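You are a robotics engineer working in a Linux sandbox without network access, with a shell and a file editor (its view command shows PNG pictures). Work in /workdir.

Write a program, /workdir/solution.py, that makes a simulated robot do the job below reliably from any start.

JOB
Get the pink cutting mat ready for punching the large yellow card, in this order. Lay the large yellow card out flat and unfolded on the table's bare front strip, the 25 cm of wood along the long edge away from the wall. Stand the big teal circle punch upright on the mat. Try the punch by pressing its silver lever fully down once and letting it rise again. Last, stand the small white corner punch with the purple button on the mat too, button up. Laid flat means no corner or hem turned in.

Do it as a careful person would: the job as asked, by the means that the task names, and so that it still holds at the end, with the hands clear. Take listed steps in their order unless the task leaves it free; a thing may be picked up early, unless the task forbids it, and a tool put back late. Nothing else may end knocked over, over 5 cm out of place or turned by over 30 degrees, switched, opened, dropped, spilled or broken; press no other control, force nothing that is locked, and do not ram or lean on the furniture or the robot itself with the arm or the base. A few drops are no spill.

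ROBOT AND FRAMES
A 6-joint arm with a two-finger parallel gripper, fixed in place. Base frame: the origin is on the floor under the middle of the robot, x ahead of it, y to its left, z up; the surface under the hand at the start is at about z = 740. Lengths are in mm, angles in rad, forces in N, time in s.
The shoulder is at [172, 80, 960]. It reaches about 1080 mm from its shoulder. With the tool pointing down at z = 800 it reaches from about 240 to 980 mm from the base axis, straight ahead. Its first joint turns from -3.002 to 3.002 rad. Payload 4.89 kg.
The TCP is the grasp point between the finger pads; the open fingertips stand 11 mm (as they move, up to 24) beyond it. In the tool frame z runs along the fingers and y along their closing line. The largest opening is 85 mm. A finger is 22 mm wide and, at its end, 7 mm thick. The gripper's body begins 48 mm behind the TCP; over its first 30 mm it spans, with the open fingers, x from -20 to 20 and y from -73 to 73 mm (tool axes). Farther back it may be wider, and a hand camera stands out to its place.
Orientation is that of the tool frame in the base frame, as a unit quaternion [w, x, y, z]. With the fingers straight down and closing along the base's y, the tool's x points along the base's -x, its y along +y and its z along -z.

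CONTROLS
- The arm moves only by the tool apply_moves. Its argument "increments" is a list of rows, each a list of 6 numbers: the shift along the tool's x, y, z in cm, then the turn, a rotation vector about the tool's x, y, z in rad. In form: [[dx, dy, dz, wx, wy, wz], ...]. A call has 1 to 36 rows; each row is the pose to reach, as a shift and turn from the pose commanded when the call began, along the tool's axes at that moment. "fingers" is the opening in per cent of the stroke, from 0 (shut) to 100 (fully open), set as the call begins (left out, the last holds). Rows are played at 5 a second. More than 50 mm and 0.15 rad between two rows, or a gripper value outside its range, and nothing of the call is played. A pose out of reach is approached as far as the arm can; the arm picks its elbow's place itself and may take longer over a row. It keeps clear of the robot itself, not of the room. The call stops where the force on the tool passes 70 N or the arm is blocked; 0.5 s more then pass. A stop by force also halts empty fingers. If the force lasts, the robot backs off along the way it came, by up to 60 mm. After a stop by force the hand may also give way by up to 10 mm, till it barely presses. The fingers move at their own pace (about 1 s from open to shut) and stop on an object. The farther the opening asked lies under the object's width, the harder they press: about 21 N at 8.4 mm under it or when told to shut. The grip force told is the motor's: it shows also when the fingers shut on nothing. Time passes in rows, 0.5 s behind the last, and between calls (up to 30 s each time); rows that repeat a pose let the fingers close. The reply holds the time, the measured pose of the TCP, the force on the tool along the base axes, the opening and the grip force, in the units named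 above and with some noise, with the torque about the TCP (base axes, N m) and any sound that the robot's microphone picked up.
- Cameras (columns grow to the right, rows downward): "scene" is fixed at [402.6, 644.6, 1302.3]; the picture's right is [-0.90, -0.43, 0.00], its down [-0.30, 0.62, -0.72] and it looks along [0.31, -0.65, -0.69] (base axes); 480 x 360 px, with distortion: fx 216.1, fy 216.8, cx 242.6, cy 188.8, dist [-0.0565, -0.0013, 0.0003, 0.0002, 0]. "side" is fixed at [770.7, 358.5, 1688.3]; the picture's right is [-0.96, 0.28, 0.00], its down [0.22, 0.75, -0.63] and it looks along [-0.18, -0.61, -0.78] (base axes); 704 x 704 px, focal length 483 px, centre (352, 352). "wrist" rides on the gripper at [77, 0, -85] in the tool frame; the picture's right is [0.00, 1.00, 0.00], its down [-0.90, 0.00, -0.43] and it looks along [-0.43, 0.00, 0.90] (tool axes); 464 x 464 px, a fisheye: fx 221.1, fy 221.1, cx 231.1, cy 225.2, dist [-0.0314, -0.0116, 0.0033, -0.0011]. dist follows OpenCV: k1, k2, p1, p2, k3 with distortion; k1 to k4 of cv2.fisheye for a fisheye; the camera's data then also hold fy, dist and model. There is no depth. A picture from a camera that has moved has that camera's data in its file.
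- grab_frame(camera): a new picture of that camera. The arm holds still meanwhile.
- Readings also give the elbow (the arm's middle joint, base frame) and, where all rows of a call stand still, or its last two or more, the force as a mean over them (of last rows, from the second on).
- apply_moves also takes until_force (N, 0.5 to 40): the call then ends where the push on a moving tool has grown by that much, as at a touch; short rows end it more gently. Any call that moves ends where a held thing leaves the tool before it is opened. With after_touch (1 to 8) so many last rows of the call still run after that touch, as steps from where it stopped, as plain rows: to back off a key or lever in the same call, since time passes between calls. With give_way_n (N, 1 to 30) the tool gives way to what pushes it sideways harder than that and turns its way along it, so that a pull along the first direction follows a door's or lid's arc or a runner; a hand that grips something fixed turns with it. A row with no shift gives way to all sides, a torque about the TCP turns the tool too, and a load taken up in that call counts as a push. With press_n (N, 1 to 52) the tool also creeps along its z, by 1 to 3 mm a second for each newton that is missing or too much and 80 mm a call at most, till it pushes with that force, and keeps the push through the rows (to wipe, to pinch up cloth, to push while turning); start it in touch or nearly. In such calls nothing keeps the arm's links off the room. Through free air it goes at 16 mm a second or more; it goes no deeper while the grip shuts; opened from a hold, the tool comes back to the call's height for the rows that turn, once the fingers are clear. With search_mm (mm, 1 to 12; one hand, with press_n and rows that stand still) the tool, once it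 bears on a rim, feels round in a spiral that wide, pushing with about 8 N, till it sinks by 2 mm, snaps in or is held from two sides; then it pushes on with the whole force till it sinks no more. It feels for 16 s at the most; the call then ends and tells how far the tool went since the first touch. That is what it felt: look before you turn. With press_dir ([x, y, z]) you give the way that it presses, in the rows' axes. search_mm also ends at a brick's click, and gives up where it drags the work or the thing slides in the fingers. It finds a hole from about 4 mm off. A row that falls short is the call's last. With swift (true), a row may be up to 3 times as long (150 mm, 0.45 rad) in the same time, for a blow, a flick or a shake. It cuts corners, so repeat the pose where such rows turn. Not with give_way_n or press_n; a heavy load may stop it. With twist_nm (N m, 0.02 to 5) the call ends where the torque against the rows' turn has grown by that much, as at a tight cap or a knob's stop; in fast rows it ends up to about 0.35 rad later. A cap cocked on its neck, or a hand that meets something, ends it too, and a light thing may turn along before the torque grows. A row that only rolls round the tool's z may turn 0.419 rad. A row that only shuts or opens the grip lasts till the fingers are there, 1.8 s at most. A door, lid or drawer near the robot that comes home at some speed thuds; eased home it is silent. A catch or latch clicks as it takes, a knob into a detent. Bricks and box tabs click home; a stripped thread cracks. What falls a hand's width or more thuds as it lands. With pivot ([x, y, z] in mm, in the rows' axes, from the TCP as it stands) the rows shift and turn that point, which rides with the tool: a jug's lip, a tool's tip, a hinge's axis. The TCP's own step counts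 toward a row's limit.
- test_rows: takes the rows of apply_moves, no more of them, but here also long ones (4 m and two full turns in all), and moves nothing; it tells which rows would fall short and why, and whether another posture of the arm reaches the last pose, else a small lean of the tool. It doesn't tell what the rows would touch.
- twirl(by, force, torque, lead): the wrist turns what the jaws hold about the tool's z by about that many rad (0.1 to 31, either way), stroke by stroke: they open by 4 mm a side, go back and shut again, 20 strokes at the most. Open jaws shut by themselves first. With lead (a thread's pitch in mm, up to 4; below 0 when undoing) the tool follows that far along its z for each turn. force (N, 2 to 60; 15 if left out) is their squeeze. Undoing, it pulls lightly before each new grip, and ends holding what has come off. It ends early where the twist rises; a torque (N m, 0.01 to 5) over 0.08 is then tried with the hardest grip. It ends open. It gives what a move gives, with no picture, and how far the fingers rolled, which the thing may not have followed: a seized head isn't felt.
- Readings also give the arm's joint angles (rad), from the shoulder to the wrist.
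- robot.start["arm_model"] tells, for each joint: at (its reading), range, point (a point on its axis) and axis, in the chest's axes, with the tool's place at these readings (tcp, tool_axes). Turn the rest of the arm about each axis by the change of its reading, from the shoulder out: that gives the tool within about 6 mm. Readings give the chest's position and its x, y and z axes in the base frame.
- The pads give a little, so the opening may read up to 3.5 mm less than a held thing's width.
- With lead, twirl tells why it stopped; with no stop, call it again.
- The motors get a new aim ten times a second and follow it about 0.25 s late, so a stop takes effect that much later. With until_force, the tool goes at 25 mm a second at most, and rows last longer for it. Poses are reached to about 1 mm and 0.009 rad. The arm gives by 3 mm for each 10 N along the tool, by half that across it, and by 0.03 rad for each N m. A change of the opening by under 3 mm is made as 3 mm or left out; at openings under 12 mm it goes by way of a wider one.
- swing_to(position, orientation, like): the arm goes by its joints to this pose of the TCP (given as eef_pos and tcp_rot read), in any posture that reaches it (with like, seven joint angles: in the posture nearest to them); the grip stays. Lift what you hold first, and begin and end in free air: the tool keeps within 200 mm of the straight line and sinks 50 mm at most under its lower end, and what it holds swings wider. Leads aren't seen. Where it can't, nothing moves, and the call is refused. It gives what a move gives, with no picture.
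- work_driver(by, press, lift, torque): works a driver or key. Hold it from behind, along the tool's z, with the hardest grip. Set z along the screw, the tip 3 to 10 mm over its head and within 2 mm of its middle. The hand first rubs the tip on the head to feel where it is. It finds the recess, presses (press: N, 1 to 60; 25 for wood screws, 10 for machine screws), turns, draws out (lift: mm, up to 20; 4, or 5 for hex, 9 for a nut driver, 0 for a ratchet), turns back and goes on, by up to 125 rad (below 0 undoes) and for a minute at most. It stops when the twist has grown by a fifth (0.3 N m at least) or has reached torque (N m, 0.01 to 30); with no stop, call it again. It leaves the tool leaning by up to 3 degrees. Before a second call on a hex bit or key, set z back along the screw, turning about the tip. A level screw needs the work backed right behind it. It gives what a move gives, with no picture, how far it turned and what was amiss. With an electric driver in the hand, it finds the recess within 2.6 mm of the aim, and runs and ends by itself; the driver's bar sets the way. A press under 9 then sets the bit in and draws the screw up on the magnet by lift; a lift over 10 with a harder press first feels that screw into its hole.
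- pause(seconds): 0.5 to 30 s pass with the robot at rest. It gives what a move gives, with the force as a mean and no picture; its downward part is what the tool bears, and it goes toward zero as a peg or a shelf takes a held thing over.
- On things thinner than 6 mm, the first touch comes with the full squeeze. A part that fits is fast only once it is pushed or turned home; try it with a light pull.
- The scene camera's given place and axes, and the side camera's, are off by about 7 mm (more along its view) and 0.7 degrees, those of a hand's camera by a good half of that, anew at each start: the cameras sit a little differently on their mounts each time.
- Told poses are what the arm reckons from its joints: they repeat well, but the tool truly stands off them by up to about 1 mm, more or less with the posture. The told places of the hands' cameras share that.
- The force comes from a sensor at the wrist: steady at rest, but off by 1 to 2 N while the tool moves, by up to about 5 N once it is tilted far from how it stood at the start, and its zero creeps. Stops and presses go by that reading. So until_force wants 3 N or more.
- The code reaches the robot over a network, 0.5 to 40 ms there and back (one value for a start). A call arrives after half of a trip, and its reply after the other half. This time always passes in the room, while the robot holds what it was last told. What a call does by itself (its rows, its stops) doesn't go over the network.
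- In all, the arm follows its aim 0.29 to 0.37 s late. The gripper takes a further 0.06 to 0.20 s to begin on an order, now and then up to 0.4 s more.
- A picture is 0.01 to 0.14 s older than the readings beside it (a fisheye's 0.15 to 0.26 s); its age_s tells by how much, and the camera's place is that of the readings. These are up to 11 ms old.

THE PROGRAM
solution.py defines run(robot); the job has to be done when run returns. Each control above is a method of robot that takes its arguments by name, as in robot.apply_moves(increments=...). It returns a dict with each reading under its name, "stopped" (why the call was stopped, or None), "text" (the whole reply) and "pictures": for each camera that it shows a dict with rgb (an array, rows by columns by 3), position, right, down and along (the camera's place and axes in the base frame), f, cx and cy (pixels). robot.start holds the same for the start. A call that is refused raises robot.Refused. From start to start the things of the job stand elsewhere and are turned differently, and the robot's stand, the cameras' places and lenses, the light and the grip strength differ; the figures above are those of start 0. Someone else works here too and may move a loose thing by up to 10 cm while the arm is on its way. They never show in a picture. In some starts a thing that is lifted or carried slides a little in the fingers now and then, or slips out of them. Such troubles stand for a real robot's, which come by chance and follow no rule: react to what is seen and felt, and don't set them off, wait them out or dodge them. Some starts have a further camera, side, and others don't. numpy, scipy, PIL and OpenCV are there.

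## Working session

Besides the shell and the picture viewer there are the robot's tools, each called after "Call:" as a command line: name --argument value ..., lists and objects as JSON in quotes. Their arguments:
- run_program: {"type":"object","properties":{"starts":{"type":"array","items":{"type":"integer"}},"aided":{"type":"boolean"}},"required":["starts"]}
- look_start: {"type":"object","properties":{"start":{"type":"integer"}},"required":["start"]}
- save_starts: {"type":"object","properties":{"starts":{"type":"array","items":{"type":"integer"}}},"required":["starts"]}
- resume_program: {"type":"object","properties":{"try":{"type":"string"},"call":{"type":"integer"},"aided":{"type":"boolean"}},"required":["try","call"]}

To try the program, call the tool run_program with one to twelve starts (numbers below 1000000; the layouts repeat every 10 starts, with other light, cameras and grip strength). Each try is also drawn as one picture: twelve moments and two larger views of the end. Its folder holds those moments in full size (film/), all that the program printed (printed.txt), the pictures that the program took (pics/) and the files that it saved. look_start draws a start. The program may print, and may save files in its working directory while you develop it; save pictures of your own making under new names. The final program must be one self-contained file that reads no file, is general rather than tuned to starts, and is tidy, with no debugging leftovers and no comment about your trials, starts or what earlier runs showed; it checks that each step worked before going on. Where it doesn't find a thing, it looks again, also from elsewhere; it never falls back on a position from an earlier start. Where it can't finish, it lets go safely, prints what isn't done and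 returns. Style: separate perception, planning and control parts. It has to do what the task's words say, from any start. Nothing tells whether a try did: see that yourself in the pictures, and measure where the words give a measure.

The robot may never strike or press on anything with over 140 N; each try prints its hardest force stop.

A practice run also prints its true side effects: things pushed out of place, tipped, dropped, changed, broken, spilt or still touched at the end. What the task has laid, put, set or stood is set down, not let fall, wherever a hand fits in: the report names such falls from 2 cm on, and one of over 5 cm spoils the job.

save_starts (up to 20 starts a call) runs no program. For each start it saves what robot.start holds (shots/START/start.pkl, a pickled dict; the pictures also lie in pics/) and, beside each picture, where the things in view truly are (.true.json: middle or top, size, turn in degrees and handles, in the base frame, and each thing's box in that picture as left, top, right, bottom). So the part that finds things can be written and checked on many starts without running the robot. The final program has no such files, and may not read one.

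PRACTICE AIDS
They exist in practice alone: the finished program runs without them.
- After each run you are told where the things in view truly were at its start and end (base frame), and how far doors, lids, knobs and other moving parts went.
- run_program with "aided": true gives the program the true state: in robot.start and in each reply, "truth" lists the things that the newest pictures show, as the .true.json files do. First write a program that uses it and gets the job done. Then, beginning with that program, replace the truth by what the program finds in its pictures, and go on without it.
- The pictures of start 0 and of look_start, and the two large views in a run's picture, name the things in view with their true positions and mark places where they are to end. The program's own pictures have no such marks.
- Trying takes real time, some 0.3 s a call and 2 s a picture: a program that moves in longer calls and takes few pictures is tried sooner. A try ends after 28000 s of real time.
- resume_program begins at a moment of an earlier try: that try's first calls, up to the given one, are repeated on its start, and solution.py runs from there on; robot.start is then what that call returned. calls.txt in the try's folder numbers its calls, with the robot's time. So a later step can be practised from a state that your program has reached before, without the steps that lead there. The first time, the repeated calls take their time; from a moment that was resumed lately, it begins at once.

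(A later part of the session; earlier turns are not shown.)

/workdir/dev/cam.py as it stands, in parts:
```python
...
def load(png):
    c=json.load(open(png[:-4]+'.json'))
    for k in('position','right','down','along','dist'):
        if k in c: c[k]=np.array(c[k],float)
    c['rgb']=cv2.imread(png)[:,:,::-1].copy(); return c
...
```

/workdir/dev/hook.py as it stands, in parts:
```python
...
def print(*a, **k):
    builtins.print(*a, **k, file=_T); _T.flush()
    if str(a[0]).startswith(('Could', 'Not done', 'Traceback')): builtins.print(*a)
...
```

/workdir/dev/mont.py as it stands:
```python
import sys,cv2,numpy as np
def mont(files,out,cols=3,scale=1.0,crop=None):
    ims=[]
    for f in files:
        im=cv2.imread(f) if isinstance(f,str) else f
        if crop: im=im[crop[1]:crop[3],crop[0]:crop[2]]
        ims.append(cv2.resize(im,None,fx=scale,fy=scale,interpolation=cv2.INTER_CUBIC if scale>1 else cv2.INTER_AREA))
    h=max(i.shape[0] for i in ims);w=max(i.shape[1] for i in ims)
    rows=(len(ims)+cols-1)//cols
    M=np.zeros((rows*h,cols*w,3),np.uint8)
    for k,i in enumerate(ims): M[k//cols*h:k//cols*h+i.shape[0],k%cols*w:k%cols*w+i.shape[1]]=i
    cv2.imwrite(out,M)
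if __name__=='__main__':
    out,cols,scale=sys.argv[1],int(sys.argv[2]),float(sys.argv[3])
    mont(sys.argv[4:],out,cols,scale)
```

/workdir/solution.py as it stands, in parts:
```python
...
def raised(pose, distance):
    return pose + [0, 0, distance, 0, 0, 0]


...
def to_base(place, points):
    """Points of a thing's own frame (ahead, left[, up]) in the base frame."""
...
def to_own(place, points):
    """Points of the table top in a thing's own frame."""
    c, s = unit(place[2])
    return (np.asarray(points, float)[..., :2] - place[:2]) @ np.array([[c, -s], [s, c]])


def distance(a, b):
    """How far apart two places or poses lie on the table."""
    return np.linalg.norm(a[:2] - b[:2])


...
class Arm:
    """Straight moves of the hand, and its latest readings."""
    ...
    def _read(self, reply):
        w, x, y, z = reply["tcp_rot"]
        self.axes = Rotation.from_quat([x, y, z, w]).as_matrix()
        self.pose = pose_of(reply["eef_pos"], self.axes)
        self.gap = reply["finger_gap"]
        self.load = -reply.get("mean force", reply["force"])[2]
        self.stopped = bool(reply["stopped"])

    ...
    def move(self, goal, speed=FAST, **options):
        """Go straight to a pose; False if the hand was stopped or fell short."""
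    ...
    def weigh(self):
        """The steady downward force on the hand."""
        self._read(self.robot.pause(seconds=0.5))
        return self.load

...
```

```bash
cd /workdir && for s in 5 9; do echo S$s; sed -n '/carry_circle_punch/,$p' runs/010_start$s/trace.txt | cut -c1-220 | head -24; done; echo S8;  sed -n '/carry_circle_punch/,/try_circle/p' runs/010_start8/trace.txt | cut -c1-200 | head -70
```

```text
S5
== carry_circle_punch call 82
   find mat          v27 q0.97 [ 651.3 -201.4    0.1] err 1.3 -1.4 0.1
== approach call 87
   find circle punch v30 q0.85 [948.5 -27.7 -88.7] err -1.3 3.5 1.3
90 t161 apply {'fingers': 75} [823.5, -21.7, 990.0] F [0.07, -0.22, 0.34] T [0.0, 0.07, -0.03] gap 64.4  
   find circle punch v31 q0.93 [945.5 -28.4 -89.7] err -0.6 0.5 0.3
95 t171 apply {'until_force': 4.0} [945.7, -17.4, 894.1] F [-0.06, 1.34, 2.42] T [-0.04, -0.02, 0.01] gap 64.4  
   find circle punch v32 q0.91 [945.5 -29.4 -89.4] err 0.4 0.5 0.6
97 t174 apply {'until_force': 4.0} [946.7, -40.7, 844.4] F [-0.01, 1.25, 2.65] T [-0.07, 0.06, 0.01] gap 64.4  
   find circle punch v33 q0.85 [945.9 -42.9 -89.4] err 13.9 0.9 0.6
   find circle punch v34 q0.91 [945.6 -28.7 -89.9] err -0.3 0.6 0.1
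   find circle punch v35 q0.93 [945.7 -27.9 -89.2] err -1.1 0.7 0.8
111 t192 apply {'until_force': 4.0} [945.7, -16.9, 894.9] F [0.39, 1.13, 2.7] T [-0.06, 0.1, -0.03] gap 64.4  
   find circle punch v36 q0.92 [945.4 -29.  -89.4] err -0.0 0.4 0.6
113 t195 apply {'until_force': 4.0} [945.8, -39.1, 843.6] F [0.07, 1.45, 2.62] T [-0.07, 0.04, 0.01] gap 64.4  
   find circle punch v37 q0.86 [946.1 -41.7 -89.9] err 12.7 1.1 0.1
   find circle punch v38 q0.92 [945.1 -28.2 -89.1] err -0.8 0.1 0.9
   find circle punch v39 q0.92 [945.1 -28.7 -89.1] err -0.3 0.1 0.9
127 t213 apply {'until_force': 4.0} [945.4, -16.8, 894.3] F [-0.27, 0.85, 2.64] T [0.01, 0.0, 0.0] gap 64.4  
   find circle punch v40 q0.91 [945.6 -29.9 -89.9] err 0.9 0.6 0.1
129 t217 apply {'until_force': 4.0} [945.6, -41.3, 844.6] F [-0.1, 1.08, 2.56] T [-0.06, -0.02, 0.04] gap 64.4  
   find circle punch v41 q0.83 [945.7 -43.8 -89.2] err 14.8 0.7 0.8
Could not stand the circle punch on the mat: the fingers don't get to the circle punch.
Not done: stand the circle punch on the mat; try the circle punch's lever; stand the corner punch on the mat; see that everything is still in its place.
S9
== carry_circle_punch call 33
   find mat          v13 q0.96 [ 650.8 -300.7    0. ] err 0.8 -0.7 0.0
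== approach call 38
   find circle punch v16 q0.88 [ 953.  -138.1   29.6] err 1.2 -2.0 0.6
41 t74 apply {'fingers': 75} [823.0, -119.0, 990.7] F [-0.43, 0.04, -0.82] T [0.02, -0.09, 0.05] gap 64.4  
   find circle punch v17 q0.92 [ 952.5 -137.3   28.8] err 1.2 -1.0 -0.2
46 t82 apply {'until_force': 4.0} [942.2, -143.4, 894.8] F [-0.17, 1.17, -0.49] T [-0.13, -0.04, -0.03] gap 64.4  
   find circle punch v18 q0.95 [ 953.9 -136.5   28.8] err 2.7 -1.0 -0.2
48 t86 apply {'until_force': 4.0} [964.5, -131.1, 843.7] F [-0.09, 0.76, -0.68] T [-0.05, 0.01, 0.02] gap 64.4  
   find circle punch v19 q0.88 [ 894.6 -174.4   35.5] err -67.5 -5.4 6.5
   find circle punch v20 q0.94 [ 952.9 -136.5   29. ] err 1.9 -0.5 -0.0
   find circle punch v21 q0.92 [ 953.3 -136.4   28.8] err 2.3 -0.6 -0.2
62 t104 apply {'until_force': 4.0} [942.7, -142.0, 894.8] F [-0.07, 0.96, -1.4] T [-0.09, -0.05, -0.02] gap 64.4  
   find circle punch v22 q0.95 [ 953.3 -136.4   29.1] err 2.3 -0.6 0.1
64 t108 apply {'until_force': 4.0} [963.1, -130.9, 843.3] F [-0.46, 0.76, -0.82] T [-0.06, -0.12, 0.0] gap 64.4  
   find circle punch v23 q0.88 [ 890.6 -171.9   31.5] err -69.7 -1.2 2.5
   find circle punch v24 q0.93 [ 952.8 -137.3   29. ] err 1.4 -1.1 -0.0
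   find circle punch v25 q0.92 [ 951.7 -137.3   28.7] err 0.4 -0.6 -0.3
78 t126 apply {'until_force': 4.0} [940.9, -143.3, 894.4] F [-0.22, 0.8, -0.65] T [-0.08, -0.04, -0.01] gap 64.4  
   find circle punch v26 q0.95 [ 952.1 -137.1   29. ] err 0.9 -0.6 -0.0
80 t130 apply {'until_force': 4.0} [962.0, -131.5, 844.2] F [-0.03, 0.76, -0.95] T [-0.04, -0.06, 0.01] gap 64.4  
   find circle punch v27 q0.88 [ 890.2 -175.5   35. ] err -71.8 -4.2 6.0
Could not stand the circle punch on the mat: the fingers don't get to the circle punch.
Not done: stand the circle punch on the mat; try the circle punch's lever; stand the corner punch on the mat; see that everything is still in its place.
S8
== carry_circle_punch call 34
   find mat          v13 q0.97 [ 700.3 -200.2   -0. ] err 0.3 -0.2 -0.0
== approach call 39
   find circle punch v16 q0.88 [1026.9  -65.1  166.5] err -4.0 0.2 -0.5
42 t77 apply {'fingers': 75} [878.8, -54.1, 990.3] F [-0.33, 0.27, 0.33] T [-0.05, -0.02, 0.01] gap 64.5  
43 test_rows row 1, 2, 3 (row 1: joint 3 at its end (1 is at the shoulder); short by 114.0 mm and 0.454 rad; no clear posture reaches the last pose from here)
44 test_rows row 1, 2, 3 (row 1: joint 3 at its end (1 is at the shoulder); short by 75.0 mm and 0.262 rad; no clear posture reaches the last pose from here)
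45 test_rows row 1, 2, 3 (row 1: joint 3 at its end (1 is at the shoulder); short by 38.0 mm and 0.105 rad; no clear posture reaches the last pose from here; it do
   find circle punch v17 q0.90 [1026.9  -65.1  166.8] err -4.0 0.2 -0.2
49 t83 apply {'until_force': 4.0} [997.1, -57.4, 902.6] F [-0.31, 0.41, 0.67] T [-0.07, -0.02, 0.0] gap 64.5  
   find circle punch v18 q0.89 [1027.3  -65.2  166.8] err -4.5 0.2 -0.2
51 t87 apply {'until_force': 4.0} [1006.7, -60.3, 848.7] F [-0.53, 0.44, 0.41] T [-0.04, -0.04, 0.01] gap 64.5  
   find circle punch v19 q0.88 [1027.9  -64.8  166.8] err -5.0 -0.3 -0.2
  -> approach (array([1027.34,  -65.17,    2.91]), array([1006.82,  -60.35,  848.54,   -0.23,    0.17,    0.  ]))
   spot_for_circle_punch [ 700.34 -160.23    3.14]
53 t88 pause {'seconds': 0.5} [1006.7, -60.3, 848.8] F [-0.56, 0.45, 0.39] T [0.0, -0.04, 0.02] gap 64.5  
54 t91 apply {'fingers': 0} [1006.8, -59.8, 848.8] F [-0.17, 2.16, 0.61] T [-0.14, 0.0, 0.0] gap 33.5  
56 t98 apply {'until_force': 6} [941.1, -60.9, 880.8] F [-0.46, -0.01, -13.37] T [-0.01, -0.12, 0.01] gap 33.5  
57 t102 apply {'until_force': 6} [876.1, -61.3, 880.1] F [-0.44, 0.42, -12.85] T [-0.09, -0.08, 0.0] gap 33.5  
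58 t106 apply {'until_force': 6} [811.4, -61.2, 880.2] F [-0.29, -0.15, -12.43] T [-0.06, -0.12, 0.0] gap 33.5 stopped in row 16: the force on the tool changed by as much as was asked; the commanded p
59 t108 apply {'until_force': 4.0} [812.1, -61.0, 871.5] F [-1.2, 0.3, -12.9] T [0.02, -0.25, 0.06] gap 33.5 stopped in row 7: the force on the tool changed by as much as was asked; the commanded pos 
60 t109 pause {'seconds': 0.5} [812.1, -61.2, 871.5] F [-0.48, 0.32, -13.12] T [-0.1, -0.16, 0.0] gap 33.5  
62 t112 pause {'seconds': 0.5} [811.4, -60.7, 868.5] F [-1.86, 0.95, -11.21] T [-0.11, -0.19, 0.01] gap 33.5  
64 t114 pause {'seconds': 0.5} [811.7, -60.7, 865.0] F [-1.09, 0.53, -11.62] T [-0.08, -0.13, 0.01] gap 33.5  
66 t117 pause {'seconds': 0.5} [811.8, -60.8, 861.7] F [-0.93, 0.25, -10.95] T [-0.1, -0.06, 0.0] gap 33.5  
68 t120 pause {'seconds': 0.5} [811.9, -60.7, 858.8] F [-1.3, 0.65, -9.81] T [-0.02, -0.1, 0.03] gap 33.5  
70 t122 pause {'seconds': 0.5} [811.3, -60.9, 855.5] F [-1.85, 0.69, -9.89] T [-0.13, -0.08, 0.03] gap 33.5  
72 t125 pause {'seconds': 0.5} [811.7, -60.9, 854.8] F [0.02, 0.62, -1.71] T [-0.03, -0.05, 0.02] gap 33.5  
74 t127 pause {'seconds': 0.5} [811.8, -60.9, 854.7] F [0.22, 0.6, -0.04] T [-0.04, -0.04, 0.02] gap 33.5  
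75 t132 apply {'fingers': 75} [812.2, -61.0, 854.2] F [-0.25, 0.3, -0.23] T [0.01, -0.03, 0.02] gap 63.5  
== circle_punch_stands call 76
   find circle punch v20 q0.85 [830.5 -65.4 166.8] err -3.7 0.6 -0.2
   find mat          v21 q0.92 [ 700.5 -199.1    0. ] err 0.5 0.9 0.0
  -> circle_punch_stands False
== carry_circle_punch call 80
   find mat          v22 q0.92 [ 700.5 -199.5    0. ] err 0.5 0.5 0.0
== approach call 85
   find circle punch v25 q0.84 [830.8 -65.  166.5] err -3.9 0.1 -0.5
88 t151 apply {'fingers': 75} [764.8, -60.2, 990.2] F [-0.31, 0.6, 0.06] T [-0.08, 0.0, 0.01] gap 63.5  
89 test_rows row 1 (row 1: joint 3 at its end (1 is at the shoulder); short by 11.0 mm and 0.052 rad; another posture of the arm reaches the last pose)
   find circle punch v26 q0.86 [829.4 -64.7 166.3] err -2.4 0.1 -0.7
93 t157 apply {'until_force': 4.0} [819.8, -62.2, 901.9] F [0.43, -0.26, 0.26] T [0.05, 0.05, 0.0] gap 63.5  
   find circle punch v27 q0.88 [829.4 -64.7 166.5] err -2.4 0.1 -0.5
95 t160 apply {'until_force': 4.0} [809.3, -59.9, 848.5] F [0.39, -0.1, 0.22] T [0.05, 0.04, 0.0] gap 63.5  
   find circle punch v28 q0.93 [829.4 -64.7 166.5] err -2.4 0.1 -0.5
  -> approach (array([829.35, -64.67,   2.91]), array([808.85, -59.77, 848.54,  -0.23,  -0.21,   0.  ]))
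   spot_for_circle_punch [ 700.52 -219.45    3.14]
97 t162 pause {'seconds': 0.5} [809.3, -59.8, 848.5] F [0.36, -0.11, 0.24] T [0.03, 0.04, 0.0] gap 63.5  
98 t164 apply {'fingers': 0} [809.2, -59.9, 848.6] F [0.1, -0.38, 0.38] T [-0.02, 0.02, 0.02] gap 33.5  
100 t171 apply {'until_force': 6} [744.8, -60.0, 880.7] F [0.32, -0.16, -13.26] T [0.02, -0.01, 0.0] gap 33.5  
101 t175 apply {'until_force': 6} [679.4, -59.3, 880.5] F [0.08, -0.21, -13.05] T [0.03, -0.09, -0.01] gap 33.5  
102 t178 apply {'until_force': 6} [679.3, -112.0, 879.9] F [-0.1, 0.34, -13.0] T [-0.05, -0.06, 0.01] gap 33.5  
103 t182 apply {'until_force': 6} [679.7, -166.3, 880.6] F [0.0, -0.26, -13.05] T [0.03, -0.09, -0.01] gap 33.5  
104 t185 apply {'until_force': 6} [679.7, -219.4, 880.8] F [0.19, 0.0, -12.99] T [-0.01, -0.07, -0.01] gap 33.5  
105 t188 apply {'until_force': 4.0} [679.2, -219.6, 868.3] F [0.2, 0.0, -13.5] T [-0.01, -0.03, -0.01] gap 33.5 stopped in row 9: the force on the tool changed by as much as was asked; the commanded p
106 t188 pause {'seconds': 0.5} [679.2, -219.6, 868.6] F [-0.07, 0.02, -13.07] T [0.01, -0.08, -0.01] gap 33.5  
108 t191 pause {'seconds': 0.5} [679.3, -219.5, 866.4] F [-1.63, -0.35, -9.41] T [0.07, -0.09, -0.04] gap 33.5  
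110 t194 pause {'seconds': 0.5} [679.5, -219.5, 862.6] F [-1.27, -0.4, -9.92] T [-0.04, -0.17, -0.02] gap 33.5  
112 t197 pause {'seconds': 0.5} [679.0, -219.4, 860.2] F [-1.54, -0.19, -9.13] T [0.03, -0.12, -0.03] gap 33.5  
114 t199 pause {'seconds': 0.5} [679.4, -219.0, 856.9] F [-1.81, -0.4, -9.01] T [-0.08, -0.23, 0.02] gap 33.5  
116 t202 pause {'seconds': 0.5} [679.0, -219.2, 854.6] F [-1.33, -0.12, -9.62] T [-0.03, -0.15, -0.04] gap 33.5  
118 t205 pause {'seconds': 0.5} [679.1, -219.7, 850.9] F [-0.36, -0.05, -10.55] T [0.05, -0.12, -0.04] gap 33.5  
120 t207 pause {'seconds': 0.5} [679.1, -220.0, 850.3] F [-3.15, -0.37, -5.24] T [0.1, 0.0, 0.05] gap 33.5  
122 t210 pause {'seconds': 0.5} [679.4, -220.0, 850.3] F [-4.63, 0.37, -0.33] T [0.07, 0.0, 0.07] gap 33.5  
123 t213 apply {'fingers': 75} [679.4, -219.9, 850.3] F [0.06, 0.19, -0.75] T [-0.05, 0.0, 0.02] gap 63.9  
== circle_punch_stands call 124
   find circle punch v29 q0.84 [ 700.6 -220.   180. ] err -2.6 -0.0 0.0
   find mat          v30 q0.89 [ 716.1 -201.3    1.1] err 0.1 0.7 1.1
  -> circle_punch_stands True
== try_circle_punch call 128
```

```bash
cd /workdir && cat > dev/show.py <<'EOF'
import sys,pickle,cv2;sys.path.insert(0,'dev')
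from mont import mont
d=pickle.load(open(sys.argv[1]+'/log.pkl','rb'))['views']
ims=[]
for k in map(int,sys.argv[4:]):
    im=d[k]['pic']['rgb'][:,:,::-1].copy(); cv2.putText(im,str(k),(5,20),0,0.7,(255,255,255),2); ims.append(im)
    t=d[k]['truth'].get('perforated card')
    if t: print(k,t.get('corners'),d[k]['pose'].round(1))
mont(ims,'m.png',int(sys.argv[2]),float(sys.argv[3]))
EOF
python3 dev/show.py runs/010_start3 3 1.1 22 23 24 25 26 33; python3 dev/show.py runs/009_start0 3 1 8 9 10 11 >/tmp/o; cat /tmp/o; python3 dev/show.py runs/010_start3 3 1.1 22 23 24 25 26 33 >/dev/null
```

```text
22 [[722.0, -157.0, 742.0], [572.0, -151.0, 742.0], [564.0, -351.0, 742.0], [714.0, -357.0, 742.0]] [ 643.  -255.   759.3   -0.     0.    -0. ]
23 [[572.0, -353.0, 742.0], [574.0, -156.0, 744.0], [427.0, -154.0, 754.0], [428.0, -349.0, 769.0]] [ 499.7 -253.6  753.4   -0.     0.     0. ]
24 [[431.0, -349.0, 740.0], [426.0, -152.0, 744.0], [280.0, -155.0, 759.0], [287.0, -350.0, 768.0]] [ 355.3 -252.4  751.7    0.     0.    -0. ]
25 [[380.0, -348.0, 740.0], [375.0, -151.0, 744.0], [230.0, -154.0, 760.0], [236.0, -350.0, 768.0]] [ 304.9 -251.6  751.7    0.    -0.    -0. ]
26 [[434.0, -238.0, 949.0], [327.0, -145.0, 992.0], [201.0, -299.0, 977.0], [319.0, -388.0, 959.0]] [ 3.226e+02 -2.688e+02  9.899e+02 -7.000e-01 -0.000e+00  0.000e+00]
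33 [[613.0, -117.0, 845.0], [432.0, -73.0, 815.0], [381.0, -199.0, 865.0], [570.0, -260.0, 854.0]] [ 498.1 -159.   870.     1.3    0.    -0. ]
8 [[772.0, -207.0, 742.0], [622.0, -201.0, 742.0], [614.0, -401.0, 742.0], [764.0, -407.0, 742.0]] [ 693.2 -302.6  759.8   -0.     0.    -0. ]
9 [[696.0, -404.0, 742.0], [701.0, -204.0, 742.0], [551.0, -201.0, 742.0], [546.0, -401.0, 742.0]] [ 624.2 -301.6  753.5   -0.    -0.     0. ]
10 [[631.0, -401.0, 742.0], [629.0, -201.0, 742.0], [479.0, -202.0, 740.0], [481.0, -401.0, 740.0]] [ 555.6 -300.   753.6    0.     0.    -0. ]
11 [[429.0, -361.0, 740.0], [428.0, -161.0, 740.0], [278.0, -161.0, 740.0], [279.0, -361.0, 740.0]] [ 354.5 -259.8  751.6    0.    -0.     0. ]
```

View /workdir/m.png

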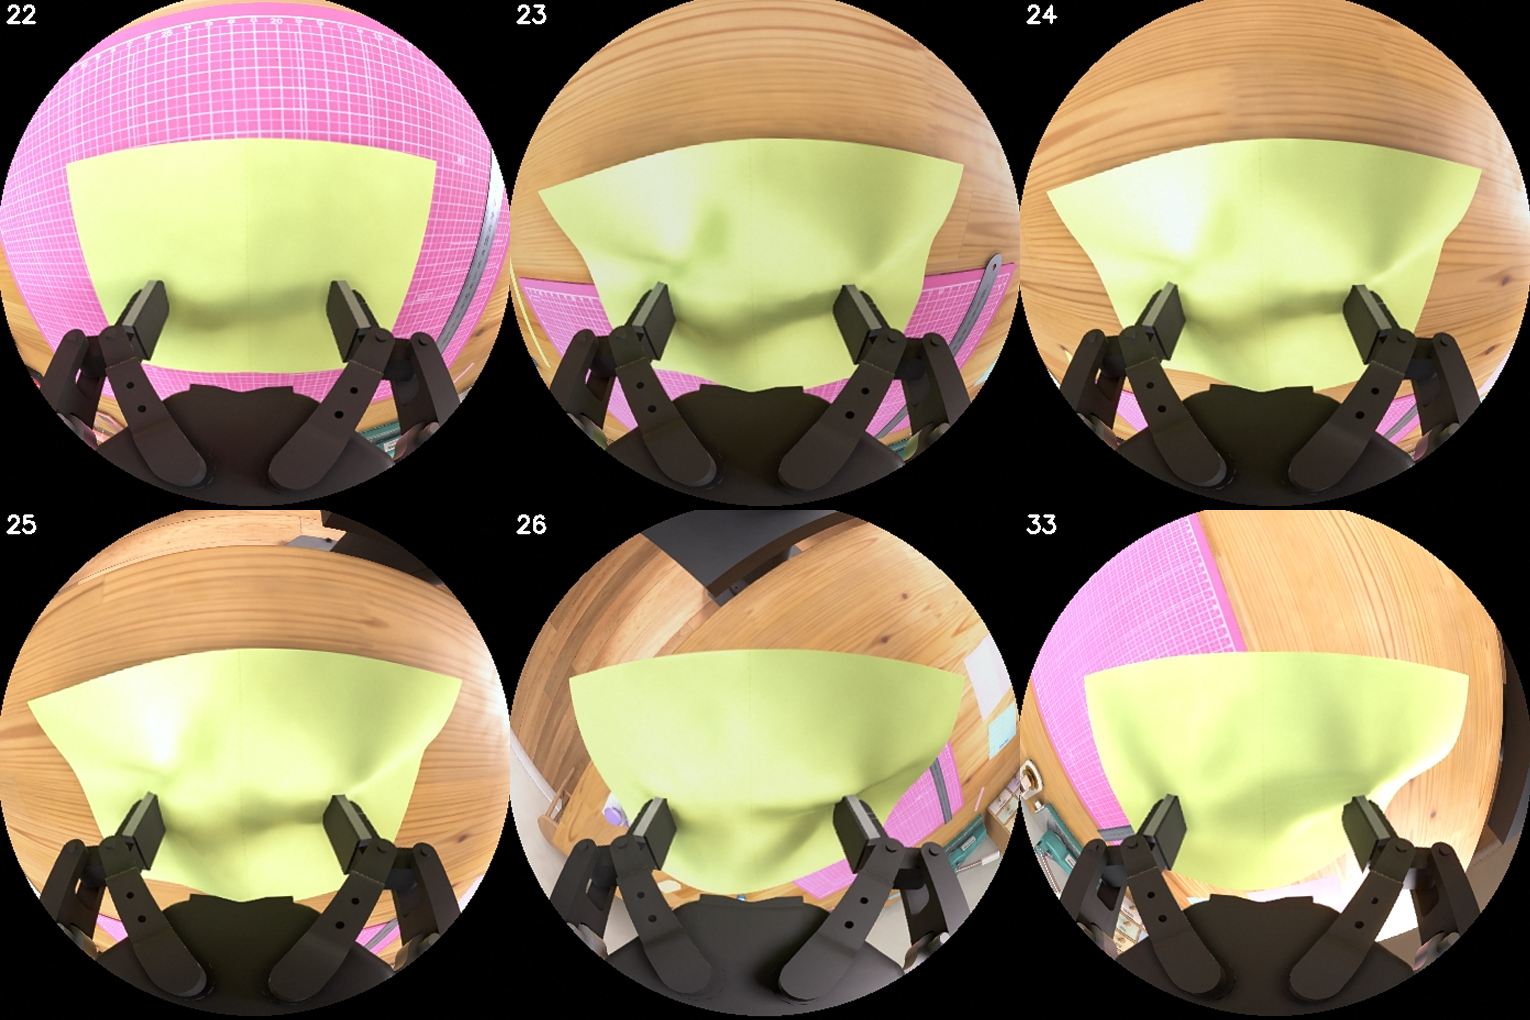

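```bash
cd /workdir && sed -n 66,74p runs/010_start3/calls.txt | cut -c1-200; cat > dev/x1.py <<'EOF'

def corners(rep):
    for t in rep['truth']:
        if t['name']=='perforated card' and np.mean(t['corners'],0)[1]<20: return [c[2] for c in t['corners']], np.mean(t['corners'],0)[:2].round(1), t.get('top_z')
def run(robot):
    arm=Arm(robot); f0=arm.weigh()
    for F in (5,10,15,22,30):
        tr=[]
        arm.move(raised(arm.pose,755.5-arm.pose[2]),10)
        while f0-arm.load<F:
            rep=robot.apply_moves(increments=[[0,0,0.05,0,0,0]]*3); arm._read(rep); tr.append((round(float(arm.pose[2]),1),round(f0-arm.load,1)))
        print(F,tr[-5:],arm.gap,corners(rep))
        arm.move(raised(arm.pose,25),30); print('  up',corners(robot.grab_frame(camera='wrist')))
EOF
cat src/[a-e]_*.py dev/x1.py > solution.py
```

```text
66 131.4 s apply_moves
67 131.5 s grab_frame
68 135.3 s apply_moves
69 135.3 s grab_frame
70 135.9 s test_rows
71 139.3 s apply_moves
72 143.6 s apply_moves
73 143.6 s grab_frame
74 148.0 s apply_moves
```

Call:
resume_program --try "010_start3" --call 70 --aided true

```text
start 3: the program ran to its end; ended at 296 s after 117 calls; force stops 0; side effects: card is still touched; picture: runs/011_start3/film.png
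truly, at the start (base frame, mm): perforated card middle [643.0, -254.0, 744.0], its own corners [[572.0, -151.0, 742.0], [564.0, -351.0, 742.0], [714.0, -357.0, 742.0], [722.0, -157.0, 742.0]], 100% lying open; table front strip top [310.0, -250.0, 740.0], turned -90.0 degrees; circle punch middle [965.0, -65.0, 781.0], turned 2.0 degrees; pink cutting mat top [650.0, -250.0, 742.0], turned -90.0 degrees; circle punch lever middle [964.0, -41.0, 850.0], turned to -0.0 degrees (shut 0.0, open 24.0); corner rounder middle [363.0, -334.0, 755.0], turned 98.0 degrees; perforated card middle [545.0, 185.0, 742.0], its own corners [[467.0, 282.0, 740.0], [474.0, 82.0, 740.0], [623.0, 88.0, 740.0], [617.0, 287.0, 740.0]], 100% lying open; postcard middle [705.0, 170.0, 740.0], its own corners [[667.0, 251.0, 740.0], [644.0, 105.0, 742.0], [743.0, 89.0, 740.0], [766.0, 235.0, 740.0]], 100% lying open; steel ruler middle [651.0, -79.0, 742.0], turned 179.0 degrees
truly, at the end (base frame, mm): perforated card middle [641.0, -255.0, 754.0], its own corners [[566.0, -158.0, 744.0], [566.0, -354.0, 746.0], [716.0, -350.0, 742.0], [716.0, -159.0, 746.0]], 99% lying open; table front strip top [310.0, -250.0, 740.0], turned -90.0 degrees; circle punch middle [965.0, -65.0, 781.0], turned 2.0 degrees; pink cutting mat top [650.0, -250.0, 742.0], turned -90.0 degrees; circle punch lever middle [964.0, -41.0, 850.0], turned to -0.0 degrees (shut 0.0, open 24.0); corner rounder middle [307.0, -599.0, 755.0], turned 98.0 degrees; cutting mat middle [650.0, -250.0, 741.0], turned -90.0 degrees; steel ruler middle [651.0, -79.0, 742.0], turned 179.0 degrees; paper strip middle [550.0, -514.0, 740.0], its own corners [[452.0, -478.0, 740.0], [645.0, -560.0, 740.0], [649.0, -551.0,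 740.0], [455.0, -469.0, 740.0]], 100% lying open; embosser upper die middle [935.0, -230.0, 767.0], slid to -0.0 (shut 0.0, open 4.0); seal embosser middle [976.0, -230.0, 774.0], turned -90.0 degrees; embosser lever middle [979.0, -230.0, 835.0], turned to -0.0 degrees (shut 0.0, open 28.0); punch drawer middle [967.0, -123.0, 748.0], slid to 0.0 (shut 0.0, open 92.0); paper scrap middle [845.0, 35.0, 741.0], its own corners [[810.0, 49.0, 740.0], [873.0, 9.0, 742.0], [880.0, 21.0, 742.0], [817.0, 61.0, 740.0]], 100% lying open; circle punch ram middle [966.0, -97.0, 777.0], slid to -0.0 (shut 0.0, open 4.0); glue stick middle [655.0, -615.0, 778.0], turned -90.0 degrees
truly, parts that move: circle punch lever turns from 0 (shut) to 24 (open) degrees: -0 at the start, -0 to -0 on the way, -0 at the end; corner rounder button slides from 0 (shut) to 8 (open) mm: -0 at the start, -0 to -0 on the way, -0 at the end; embosser lever turns from 0 (shut) to 28 (open) degrees: -0 at the start, -0 to -0 on the way, -0 at the end; embosser upper die slides from 0 (shut) to 4 (open) mm: -0 at the start, -0 to -0 on the way, -0 at the end; circle punch ram slides from 0 (shut) to 4 (open) mm: -0 at the start, -0 to -0 on the way, -0 at the end; punch drawer slides from 0 (shut) to 92 (open) mm: 0 at the start, 0 to 0 on the way, 0 at the end; stars drawer slides from 0 (shut) to 100 (open) mm: 0 at the start, 0 to 0 on the way, 0 at the end; stapler arm turns from 0 (shut) to 10 (open) degrees: -0 at the start, -0 to -0 on the way, -0 at the end
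5 [(753.0, 0.4), (752.7, 2.1), (752.7, 2.6), (752.7, 4.9), (752.7, 5.3)] 85.3 ([742.0, 742.0, 742.0, 742.0], array([ 643., -254.]), 745.0)
  up ([742.0, 763.0, 752.0, 745.0], array([ 642.2, -253.5]), 782.0)
10 [(753.7, 7.2), (753.7, 7.3), (753.7, 7.3), (753.4, 9.5), (753.5, 10.0)] 85.5 ([742.0, 742.0, 742.0, 758.0], array([ 643.5, -255.2]), 763.0)
  up ([742.0, 763.0, 750.0, 767.0], array([ 642.8, -254.2]), 782.0)
15 [(753.3, 11.9), (753.3, 12.0), (753.3, 14.1), (753.3, 14.1), (753.2, 16.3)] 85.5 ([742.0, 742.0, 742.0, 749.0], array([ 643.8, -255.8]), 764.0)
  up ([742.0, 760.0, 748.0, 753.0], array([ 642., -254.]), 779.0)
22 [(753.1, 18.8), (753.1, 18.8), (753.0, 20.7), (753.0, 20.7), (753.0, 23.3)] 86.1 ([742.0, 742.0, 742.0, 754.0], array([ 644.2, -255.8]), 764.0)
  up ([742.0, 757.0, 745.0, 754.0], array([ 642.8, -254.2]), 776.0)
30 [(751.8, 28.5), (751.8, 27.9), (751.8, 29.7), (751.8, 29.6), (751.7, 32.0)] 87.3 ([742.0, 742.0, 742.0, 747.0], array([ 643.5, -258.2]), 771.0)
  up ([742.0, 746.0, 744.0, 746.0], array([ 641. , -255.2]), 771.0)
```

```bash
cd /workdir && for r in 009_start0 010_start5 010_start8 010_start9 010_start3; do echo $r; f=runs/$r/trace.txt; [ -f $f ] || f=runs/$r/printed.txt; grep -B3 -A8 "== drag_card" $f | grep -E "press_n|approach|find card" | cut -c1-170; done; grep -h -i "press\|touch" runs/00[234]*/printed.txt | cut -c1-200 | head -20; python3 - <<'EOF'
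import pickle
d=pickle.load(open('runs/010_start3/log.pkl','rb'))['views']
print(d[22]['truth']['perforated card']); print(d[23]['truth']['perforated card'])
EOF
```

```text
009_start0
   find card         v8 q0.99 [ 692.9 -302.5   -2.3] err 0.1 -1.5 0.0
  -> approach (array([ 693.43, -302.49,   -0.04]), array([ 693.43, -302.49,  760.  ,   -0.04,    0.  ,    0.  ]))
23 t42 apply {'press_n': 5} [693.5, -302.8, 753.7] F [-0.6, 0.3, 4.02] T [0.03, 0.01, 0.02] gap 85.3  
24 t45 apply {'press_n': 5} [624.2, -301.6, 753.5] F [0.5, 0.49, 5.68] T [0.14, 0.06, 0.01] gap 85.3  
   find card         v9 q0.98 [ 624.3 -301.2   -1.3] err -0.8 -1.3 -0.2
26 t48 apply {'press_n': 5} [555.6, -300.0, 753.6] F [1.3, -0.24, 4.94] T [0.07, 0.1, -0.02] gap 85.3  
   find card         v10 q0.98 [ 555.3 -299.7    0.5] err -0.3 -1.6 0.2
28 t51 apply {'press_n': 5} [450.0, -279.3, 751.6] F [0.92, -0.18, 5.22] T [0.22, 0.01, -0.03] gap 85.3  
29 t54 apply {'press_n': 5} [354.5, -259.8, 751.6] F [1.37, -0.4, 5.15] T [0.12, -0.02, -0.04] gap 85.5  
   find card         v11 q0.98 [ 354.3 -259.6    0.4] err -0.8 -1.4 0.4
010_start5
   find card         v22 q0.99 [ 644.4 -203.3   -2.3] err -1.4 -0.8 -0.0
  -> approach (array([ 644.45, -202.78,   -0.04]), array([ 644.45, -202.78,  760.  ,   -0.04,    0.  ,    0.  ]))
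72 t132 apply {'press_n': 5} [644.7, -203.3, 753.8] F [-0.78, -0.23, 3.97] T [0.2, -0.01, 0.02] gap 85.3  
73 t136 apply {'press_n': 5} [500.3, -201.9, 753.6] F [0.7, 0.63, 5.29] T [0.12, -0.04, -0.05] gap 85.5  
   find card         v23 q0.97 [ 499.1 -202.5   -1.6] err -0.6 -0.5 -0.1
75 t140 apply {'press_n': 5} [354.3, -203.8, 751.7] F [0.83, 0.35, 6.13] T [0.05, 0.05, 0.01] gap 85.5  
   find card         v24 q0.95 [ 353.  -204.     0.2] err -0.0 -1.0 -0.6
77 t143 apply {'press_n': 5} [305.5, -203.4, 751.9] F [0.55, 0.11, 5.54] T [0.08, 0.0, 0.0] gap 85.3  
   find card         v25 q0.95 [ 305.1 -203.6    0.2] err -1.1 -0.9 -0.2
010_start8
   find card         v8 q0.99 [ 694.8 -203.4   -2.1] err -1.8 -0.2 0.2
  -> approach (array([ 694.81, -202.82,   -0.04]), array([ 694.81, -202.82,  760.  ,   -0.04,    0.  ,    0.  ]))
23 t44 apply {'press_n': 5} [694.9, -202.7, 754.0] F [-1.03, 0.46, 3.38] T [-0.09, -0.08, 0.01] gap 85.2  
24 t47 apply {'press_n': 5} [600.4, -202.3, 753.8] F [0.46, 0.22, 4.58] T [0.07, -0.02, -0.02] gap 85.2  
   find card         v9 q0.99 [ 599.8 -203.1   25.1] err -1.1 -0.4 0.2
26 t50 apply {'press_n': 5} [505.1, -201.7, 753.6] F [0.32, 0.06, 4.63] T [-0.07, -0.25, 0.03] gap 85.2  
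   find card         v10 q0.98 [ 505.6 -203.7   50.5] err -0.2 0.6 -0.4
28 t54 apply {'press_n': 5} [429.6, -100.7, 751.9] F [0.46, -1.53, 5.57] T [0.08, 0.04, -0.01] gap 85.6  
29 t58 apply {'press_n': 5} [354.8, -1.4, 751.7] F [0.47, -0.78, 4.92] T [-0.16, -0.03, 0.02] gap 85.2  
   find card         v11 q0.96 [355.1  -2.9  -0.8] err -1.6 -0.1 -0.1
010_start9
   find card         v8 q0.98 [ 644.  -303.7   -2.2] err -1.0 -0.3 0.1
  -> approach (array([ 644.49, -303.76,   -0.04]), array([ 644.49, -303.76,  760.  ,   -0.04,    0.  ,    0.  ]))
23 t43 apply {'press_n': 5} [645.3, -304.2, 753.6] F [-0.94, 0.75, 3.89] T [-0.01, -0.01, 0.01] gap 85.2  
24 t47 apply {'press_n': 5} [501.7, -302.9, 754.1] F [0.14, 0.28, 4.72] T [0.02, -0.08, 0.0] gap 85.2  
   find card         v9 q0.98 [ 499.5 -301.9   -0.3] err 0.0 -1.1 0.5
26 t52 apply {'press_n': 5} [357.2, -302.4, 751.9] F [1.26, 0.71, 5.64] T [0.0, 0.01, 0.0] gap 85.2  
   find card         v10 q0.98 [ 355.4 -301.8    0.7] err -0.4 -0.7 0.3
28 t54 apply {'press_n': 5} [307.0, -302.4, 751.8] F [1.5, -0.08, 5.14] T [0.13, 0.09, -0.03] gap 85.2  
   find card         v11 q0.99 [ 305.7 -302.3    0.4] err -0.7 -0.2 0.1
010_start3
   find card         v22 q0.99 [ 642.7 -254.    -2.5] err 0.3 0.0 -0.3
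  -> approach (array([ 643.16, -255.01,   -0.04]), array([ 643.16, -255.01,  760.  ,   -0.04,    0.  ,    0.  ]))
71 t139 apply {'press_n': 5} [643.3, -255.2, 752.8] F [-1.22, 0.2, 3.75] T [0.09, -0.04, 0.12] gap 85.3  
72 t144 apply {'press_n': 5} [499.7, -253.6, 753.4] F [1.21, 0.34, 5.15] T [0.13, 0.01, -0.1] gap 86.1  
   find card         v23 q0.83 [ 500.7 -255.5    1.9] err -0.5 2.5 2.7
74 t148 apply {'press_n': 5} [355.3, -252.4, 751.7] F [1.18, 0.75, 5.55] T [0.11, 0.05, -0.04] gap 86.1  
   find card         v24 q0.75 [ 355.9 -255.     3.6] err 0.1 3.5 2.5
76 t151 apply {'press_n': 5} [304.9, -251.6, 751.7] F [1.25, 0.43, 5.3] T [0.07, 0.0, -0.05] gap 86.1  
   find card         v25 q0.78 [ 305.1 -253.9    0.7] err 0.2 3.1 -0.5
press None 9.0 [643.3, -254.1, 753.8] [-0.5, 1.0, 4.9] [-0.12, 0.06, -0.02] 85.3 0.5 [('mean force', [-0.3, 0.68, 3.76])]
{'name': 'perforated card', 'centre': [643.0, -254.0, 744.0], 'corners': [[722.0, -157.0, 742.0], [572.0, -151.0, 742.0], [564.0, -351.0, 742.0], [714.0, -357.0, 742.0]], 'top_z': 745.0, 'own_corners': [[572.0, -151.0, 742.0], [564.0, -351.0, 742.0], [714.0, -357.0, 742.0], [722.0, -157.0, 742.0]], 'lies_open': 1.0}
{'name': 'perforated card', 'centre': [499.0, -254.0, 749.0], 'corners': [[572.0, -353.0, 742.0], [574.0, -156.0, 744.0], [427.0, -154.0, 754.0], [428.0, -349.0, 769.0]], 'top_z': 769.0, 'own_corners': [[427.0, -154.0, 754.0], [428.0, -349.0, 769.0], [572.0, -353.0, 742.0], [574.0, -156.0, 744.0]], 'lies_open': 0.99}
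```

```bash
cd /workdir && python3 - <<'EOF'
import pickle
for r,ks in (('009_start0',(8,9,10,11,12)),('010_start9',(8,9,10,11,12))):
    d=pickle.load(open(f'runs/{r}/log.pkl','rb'))['views']
    print([ (d[k]['truth']['perforated card']['top_z']) for k in ks])
EOF
cat > dev/x1.py <<'EOF'

def corners(rep):
    for t in rep['truth']:
        if t['name']=='perforated card' and np.mean(t['corners'],0)[1]<20: return np.mean(t['corners'],0)[:2].round(1).tolist(), t.get('top_z')
def run(robot):
    arm=Arm(robot); f0=arm.weigh(); card=np.array([643,-254,-0.0392])
    for d in [(0,3),(0,6),(0,9),(0,12),(0,15),(0,18),(0,21),(0,24),(8,24),(16,24),(8,12),(16,12),(8,0),(0,-3),(0,-6),(0,1),(0,0),(0,-1)]:
        p=np.array([*to_base(card,d),757,card[2],0,0]); arm.move(p,30); arm.move(p,30); tr=[]
        while f0-arm.load<2.5 and arm.pose[2]>753.15:
            rep=robot.apply_moves(increments=[[0,0,0.15 if arm.pose[2]>755.4 else 0.06,0,0,0]]*3); arm._read(rep); tr.append((round(float(arm.pose[2]),1),round(f0-arm.load,1)))
        c=corners(rep)
        arm.move(raised(arm.pose,9),20); c2=corners(robot.pause(seconds=0.5)); print(d,tr[-2:],c,c2)
        card[:2]=c2[0]
        if c2[1]>748: break
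EOF
cat src/[a-e]_*.py dev/x1.py > solution.py
```

```text
[745.0, 743.0, 743.0, 742.0, 743.0]
[745.0, 743.0, 741.0, 741.0, 743.0]
```

Call:
resume_program --try "010_start3" --call 70 --aided true

```text
start 3: the program ran to its end; ended at 384 s after 167 calls; force stops 0; side effects: none; picture: runs/012_start3/film.png
truly, at the start (base frame, mm): perforated card middle [643.0, -254.0, 744.0], its own corners [[572.0, -151.0, 742.0], [564.0, -351.0, 742.0], [714.0, -357.0, 742.0], [722.0, -157.0, 742.0]], 100% lying open; table front strip top [310.0, -250.0, 740.0], turned -90.0 degrees; circle punch middle [965.0, -65.0, 781.0], turned 2.0 degrees; pink cutting mat top [650.0, -250.0, 742.0], turned -90.0 degrees; circle punch lever middle [964.0, -41.0, 850.0], turned to -0.0 degrees (shut 0.0, open 24.0); corner rounder middle [363.0, -334.0, 755.0], turned 98.0 degrees; perforated card middle [545.0, 185.0, 742.0], its own corners [[467.0, 282.0, 740.0], [474.0, 82.0, 740.0], [623.0, 88.0, 740.0], [617.0, 287.0, 740.0]], 100% lying open; postcard middle [705.0, 170.0, 740.0], its own corners [[667.0, 251.0, 740.0], [644.0, 105.0, 742.0], [743.0, 89.0, 740.0], [766.0, 235.0, 740.0]], 100% lying open; steel ruler middle [651.0, -79.0, 742.0], turned 179.0 degrees
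truly, at the end (base frame, mm): perforated card middle [273.0, -203.0, 741.0], its own corners [[155.0, -243.0, 738.0], [344.0, -305.0, 740.0], [391.0, -162.0, 740.0], [201.0, -100.0, 740.0]], 100% lying open; table front strip top [310.0, -250.0, 740.0], turned -90.0 degrees; circle punch middle [965.0, -65.0, 781.0], turned 2.0 degrees; pink cutting mat top [650.0, -250.0, 742.0], turned -90.0 degrees; circle punch lever middle [964.0, -41.0, 850.0], turned to -0.0 degrees (shut 0.0, open 24.0); corner rounder middle [307.0, -599.0, 755.0], turned 98.0 degrees; cutting mat middle [650.0, -250.0, 741.0], turned -90.0 degrees; steel ruler middle [651.0, -79.0, 742.0], turned 179.0 degrees; paper strip middle [550.0, -514.0, 740.0], its own corners [[452.0, -478.0, 740.0], [645.0, -560.0, 740.0], [649.0, -551.0, 740.0], [455.0, -469.0, 740.0]], 100% lying open
truly, parts that move: circle punch lever turns from 0 (shut) to 24 (open) degrees: -0 at the start, -0 to -0 on the way, -0 at the end; embosser upper die slides from 0 (shut) to 4 (open) mm: -0 at the start, -0 to -0 on the way, -0 at the end; embosser lever turns from 0 (shut) to 28 (open) degrees: -0 at the start, -0 to -0 on the way, -0 at the end; punch drawer slides from 0 (shut) to 92 (open) mm: 0 at the start, 0 to 0 on the way, 0 at the end; stapler arm turns from 0 (shut) to 10 (open) degrees: -0 at the start, -0 to -0 on the way, -0 at the end
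(0, 3) [(754.1, 0.2), (753.1, 0.2)] ([643.0, -254.0], 745.0) ([643.0, -254.0], 745.0)
(0, 6) [(753.5, 0.1), (752.8, 1.0)] ([643.0, -254.0], 745.0) ([643.0, -253.2], 745.0)
(0, 9) [(753.8, 2.2), (753.7, 4.3)] ([644.0, -253.0], 744.0) ([643.8, -253.0], 745.0)
(0, 12) [(754.0, 2.5), (754.0, 4.7)] ([644.0, -253.0], 744.0) ([644.0, -253.0], 745.0)
(0, 15) [(753.6, -0.3), (752.9, 0.3)] ([644.0, -253.0], 745.0) ([272.8, -202.5], 743.0)
(0, 18) [(753.9, -0.3), (752.9, -0.2)] ([272.8, -202.5], 743.0) ([272.8, -202.5], 743.0)
(0, 21) [(753.2, -0.4), (752.3, -0.2)] ([272.5, -202.5], 743.0) ([272.8, -202.5], 743.0)
(0, 24) [(753.3, 0.0), (752.4, 0.1)] ([272.5, -202.5], 743.0) ([272.8, -202.5], 743.0)
(8, 24) [(754.1, 0.0), (753.0, -0.0)] ([272.8, -202.5], 742.0) ([272.8, -202.5], 743.0)
(16, 24) [(754.4, -0.0), (753.1, -0.3)] ([272.5, -202.5], 743.0) ([272.8, -202.5], 743.0)
(8, 12) [(753.4, -0.1), (752.5, -0.1)] ([272.8, -202.5], 743.0) ([272.8, -202.5], 743.0)
(16, 12) [(753.3, -0.2), (752.2, 0.0)] ([272.8, -202.5], 742.0) ([272.8, -202.5], 743.0)
(8, 0) [(753.2, 0.0), (752.2, 0.2)] ([272.5, -202.5], 743.0) ([272.8, -202.5], 743.0)
(0, -3) [(753.2, -0.1), (752.3, -0.2)] ([272.5, -202.5], 743.0) ([272.8, -202.5], 743.0)
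(0, -6) [(754.4, 0.1), (753.0, -0.0)] ([272.8, -202.5], 743.0) ([272.8, -202.5], 743.0)
(0, 1) [(753.3, -0.0), (752.3, -0.1)] ([272.5, -202.5], 743.0) ([272.8, -202.5], 743.0)
(0, 0) [(753.2, -0.2), (752.2, -0.1)] ([272.5, -202.5], 743.0) ([272.8, -202.5], 743.0)
(0, -1) [(753.3, -0.1), (752.0, -0.0)] ([272.5, -202.5], 743.0) ([272.8, -202.5], 743.0)
```

```bash
cd /workdir && cat > dev/x1.py <<'EOF'

def corners(rep):
    for t in rep['truth']:
        if t['name']=='perforated card' and np.mean(t['corners'],0)[1]<20: return np.mean(t['corners'],0)[:2].round(1).tolist(), t.get('top_z')
def run(robot):
    arm=Arm(robot); card=np.array([643,-254,-0.0392]); out=[]
    for d in [(0,y) for y in range(-96,-30,3)]:
        p=np.array([*to_base(card,[d[0],d[1]-46]),757,card[2],0,0]); arm.move(p,60); f0=arm.load
        arm.move(raised(p,-2.6),10); tr=[]
        while f0-arm.load<1.5 and arm.pose[2]>753.3:
            rep=robot.apply_moves(increments=[[0,0,0.05,0,0,0]]*3); arm._read(rep); tr=(round(float(arm.pose[2]),1),round(f0-arm.load,1))
        y=to_own(card,arm.pose)[1]+46
        rep=robot.apply_moves(increments=[[0,0,-0.2,0,0,0],[0,0,-0.45,0,0,0],[0,0,-0.45,0,0,0]]); arm._read(rep); c2=corners(rep); print('%.1f'%y,tr,c2)
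        if c2[1]>748 or distance(np.array(c2[0]),card)>5: break
        card[:2]=c2[0]
EOF
cat src/[a-e]_*.py dev/x1.py > solution.py
```

```text
(no output)
```

Call:
resume_program --try "010_start3" --call 70 --aided true

```text
start 3: the program ran to its end; ended at 239 s after 71 calls; force stops 0; side effects: none; picture: runs/013_start3/film.png
truly, at the start (base frame, mm): perforated card middle [643.0, -254.0, 744.0], its own corners [[572.0, -151.0, 742.0], [564.0, -351.0, 742.0], [714.0, -357.0, 742.0], [722.0, -157.0, 742.0]], 100% lying open; table front strip top [310.0, -250.0, 740.0], turned -90.0 degrees; circle punch middle [965.0, -65.0, 781.0], turned 2.0 degrees; pink cutting mat top [650.0, -250.0, 742.0], turned -90.0 degrees; circle punch lever middle [964.0, -41.0, 850.0], turned to -0.0 degrees (shut 0.0, open 24.0); corner rounder middle [363.0, -334.0, 755.0], turned 98.0 degrees; perforated card middle [545.0, 185.0, 742.0], its own corners [[467.0, 282.0, 740.0], [474.0, 82.0, 740.0], [623.0, 88.0, 740.0], [617.0, 287.0, 740.0]], 100% lying open; postcard middle [705.0, 170.0, 740.0], its own corners [[667.0, 251.0, 740.0], [644.0, 105.0, 742.0], [743.0, 89.0, 740.0], [766.0, 235.0, 740.0]], 100% lying open; steel ruler middle [651.0, -79.0, 742.0], turned 179.0 degrees
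truly, at the end (base frame, mm): perforated card middle [648.0, -216.0, 744.0], its own corners [[580.0, -112.0, 742.0], [567.0, -311.0, 742.0], [717.0, -321.0, 742.0], [729.0, -121.0, 742.0]], 100% lying open; table front strip top [310.0, -250.0, 740.0], turned -90.0 degrees; circle punch middle [965.0, -65.0, 781.0], turned 2.0 degrees; pink cutting mat top [650.0, -250.0, 742.0], turned -90.0 degrees; circle punch lever middle [964.0, -41.0, 850.0], turned to -0.0 degrees (shut 0.0, open 24.0); corner rounder middle [307.0, -599.0, 755.0], turned 98.0 degrees; cutting mat middle [650.0, -250.0, 741.0], turned -90.0 degrees; paper strip middle [550.0, -514.0, 740.0], its own corners [[452.0, -478.0, 740.0], [645.0, -560.0, 740.0], [649.0, -551.0, 740.0], [455.0, -469.0, 740.0]], 100% lying open; glue stick middle [655.0, -615.0, 778.0], turned -90.0 degrees; steel ruler middle [651.0, -79.0, 742.0], turned 179.0 degrees; paper folding stick middle [535.0, -625.0, 743.0], turned -4.0 degrees; thanks stamp middle [755.0, -628.0, 768.0], turned -71.0 degrees; embosser upper die middle [935.0, -230.0, 767.0], slid to -0.0 (shut 0.0, open 4.0); stapler arm middle [938.0, -485.0, 771.0], turned to -0.0 degrees (shut 0.0, open 10.0); stapler middle [937.0, -485.0, 754.0], turned -90.0 degrees; seal embosser middle [976.0, -230.0, 774.0], turned -90.0 degrees
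truly, parts that move: circle punch lever turns from 0 (shut) to 24 (open) degrees: -0 at the start, -0 to -0 on the way, -0 at the end; embosser upper die slides from 0 (shut) to 4 (open) mm: -0 at the start, -0 to -0 on the way, -0 at the end; embosser lever turns from 0 (shut) to 28 (open) degrees: -0 at the start, -0 to -0 on the way, -0 at the end; punch drawer slides from 0 (shut) to 92 (open) mm: 0 at the start, 0 to 0 on the way, 0 at the end; stapler arm turns from 0 (shut) to 10 (open) degrees: -0 at the start, -0 to -0 on the way, -0 at the end; red ink pad lid turns from 0 (shut) to 120 (open) degrees: -0 at the start, -0 to -0 on the way, -0 at the end
-95.8 (752.7, 0.6) ([643.0, -254.0], 745.0)
-93.1 (753.0, 1.2) ([643.0, -254.0], 745.0)
-89.7 (753.2, -0.0) ([642.0, -254.0], 745.0)
-86.6 (754.1, 2.0) ([642.5, -253.2], 745.0)
-83.1 (753.2, 0.1) ([642.5, -253.5], 745.0)
-81.0 (753.0, 1.0) ([642.5, -253.5], 745.0)
-78.1 (752.7, 0.9) ([642.0, -253.5], 745.0)
-75.1 (753.7, 1.6) ([642.5, -253.8], 745.0)
-72.0 (753.1, 1.8) ([642.5, -253.8], 745.0)
-68.3 (753.8, 2.5) ([642.0, -253.0], 745.0)
-66.1 (753.3, 2.4) ([642.5, -252.5], 745.0)
-62.6 (753.6, 2.1) ([648.2, -216.2], 745.0)
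```

```bash
cd /workdir && cat > dev/x1.py <<'EOF'

def corners(rep):
    for t in rep['truth']:
        if t['name']=='perforated card' and np.mean(t['corners'],0)[1]<20: return np.mean(t['corners'],0)[:2].round(1).tolist(), t.get('top_z')
def run(robot):
    arm=Arm(robot); card=np.array([643,-254,-0.0392]); out=[]
    for n,d in enumerate([(0,3),(0,9),(0,3),(0,9),(0,3),(0,9),(4,3),(8,3),(12,3),(4,9),(8,9),(12,9)]):
        p=np.array([*to_base(card,d),759,card[2],0,0]); arm.move(p,60); f0=arm.load
        arm.move(raised(p,-3.5),10); tr=[]
        while f0-arm.load<2.5 and arm.pose[2]>753.0:
            rep=robot.apply_moves(increments=[[0,0,0.05,0,0,0]]*3); arm._read(rep); tr.append((round(float(arm.pose[2]),1),round(f0-arm.load,1),corners(rep)[1]))
        y=to_own(card,arm.pose)
        if n<2: robot.grab_frame(camera='wrist')
        rep=robot.apply_moves(increments=[[0,0,-0.7,0,0,0]]*3); arm._read(rep); c2=corners(rep); print(y.round(1),tr,c2)
        if c2[1]>748 or distance(np.array(c2[0]),card)>5: break
        card[:2]=c2[0]
EOF
cat src/[a-e]_*.py dev/x1.py > solution.py
```

```text
(no output)
```

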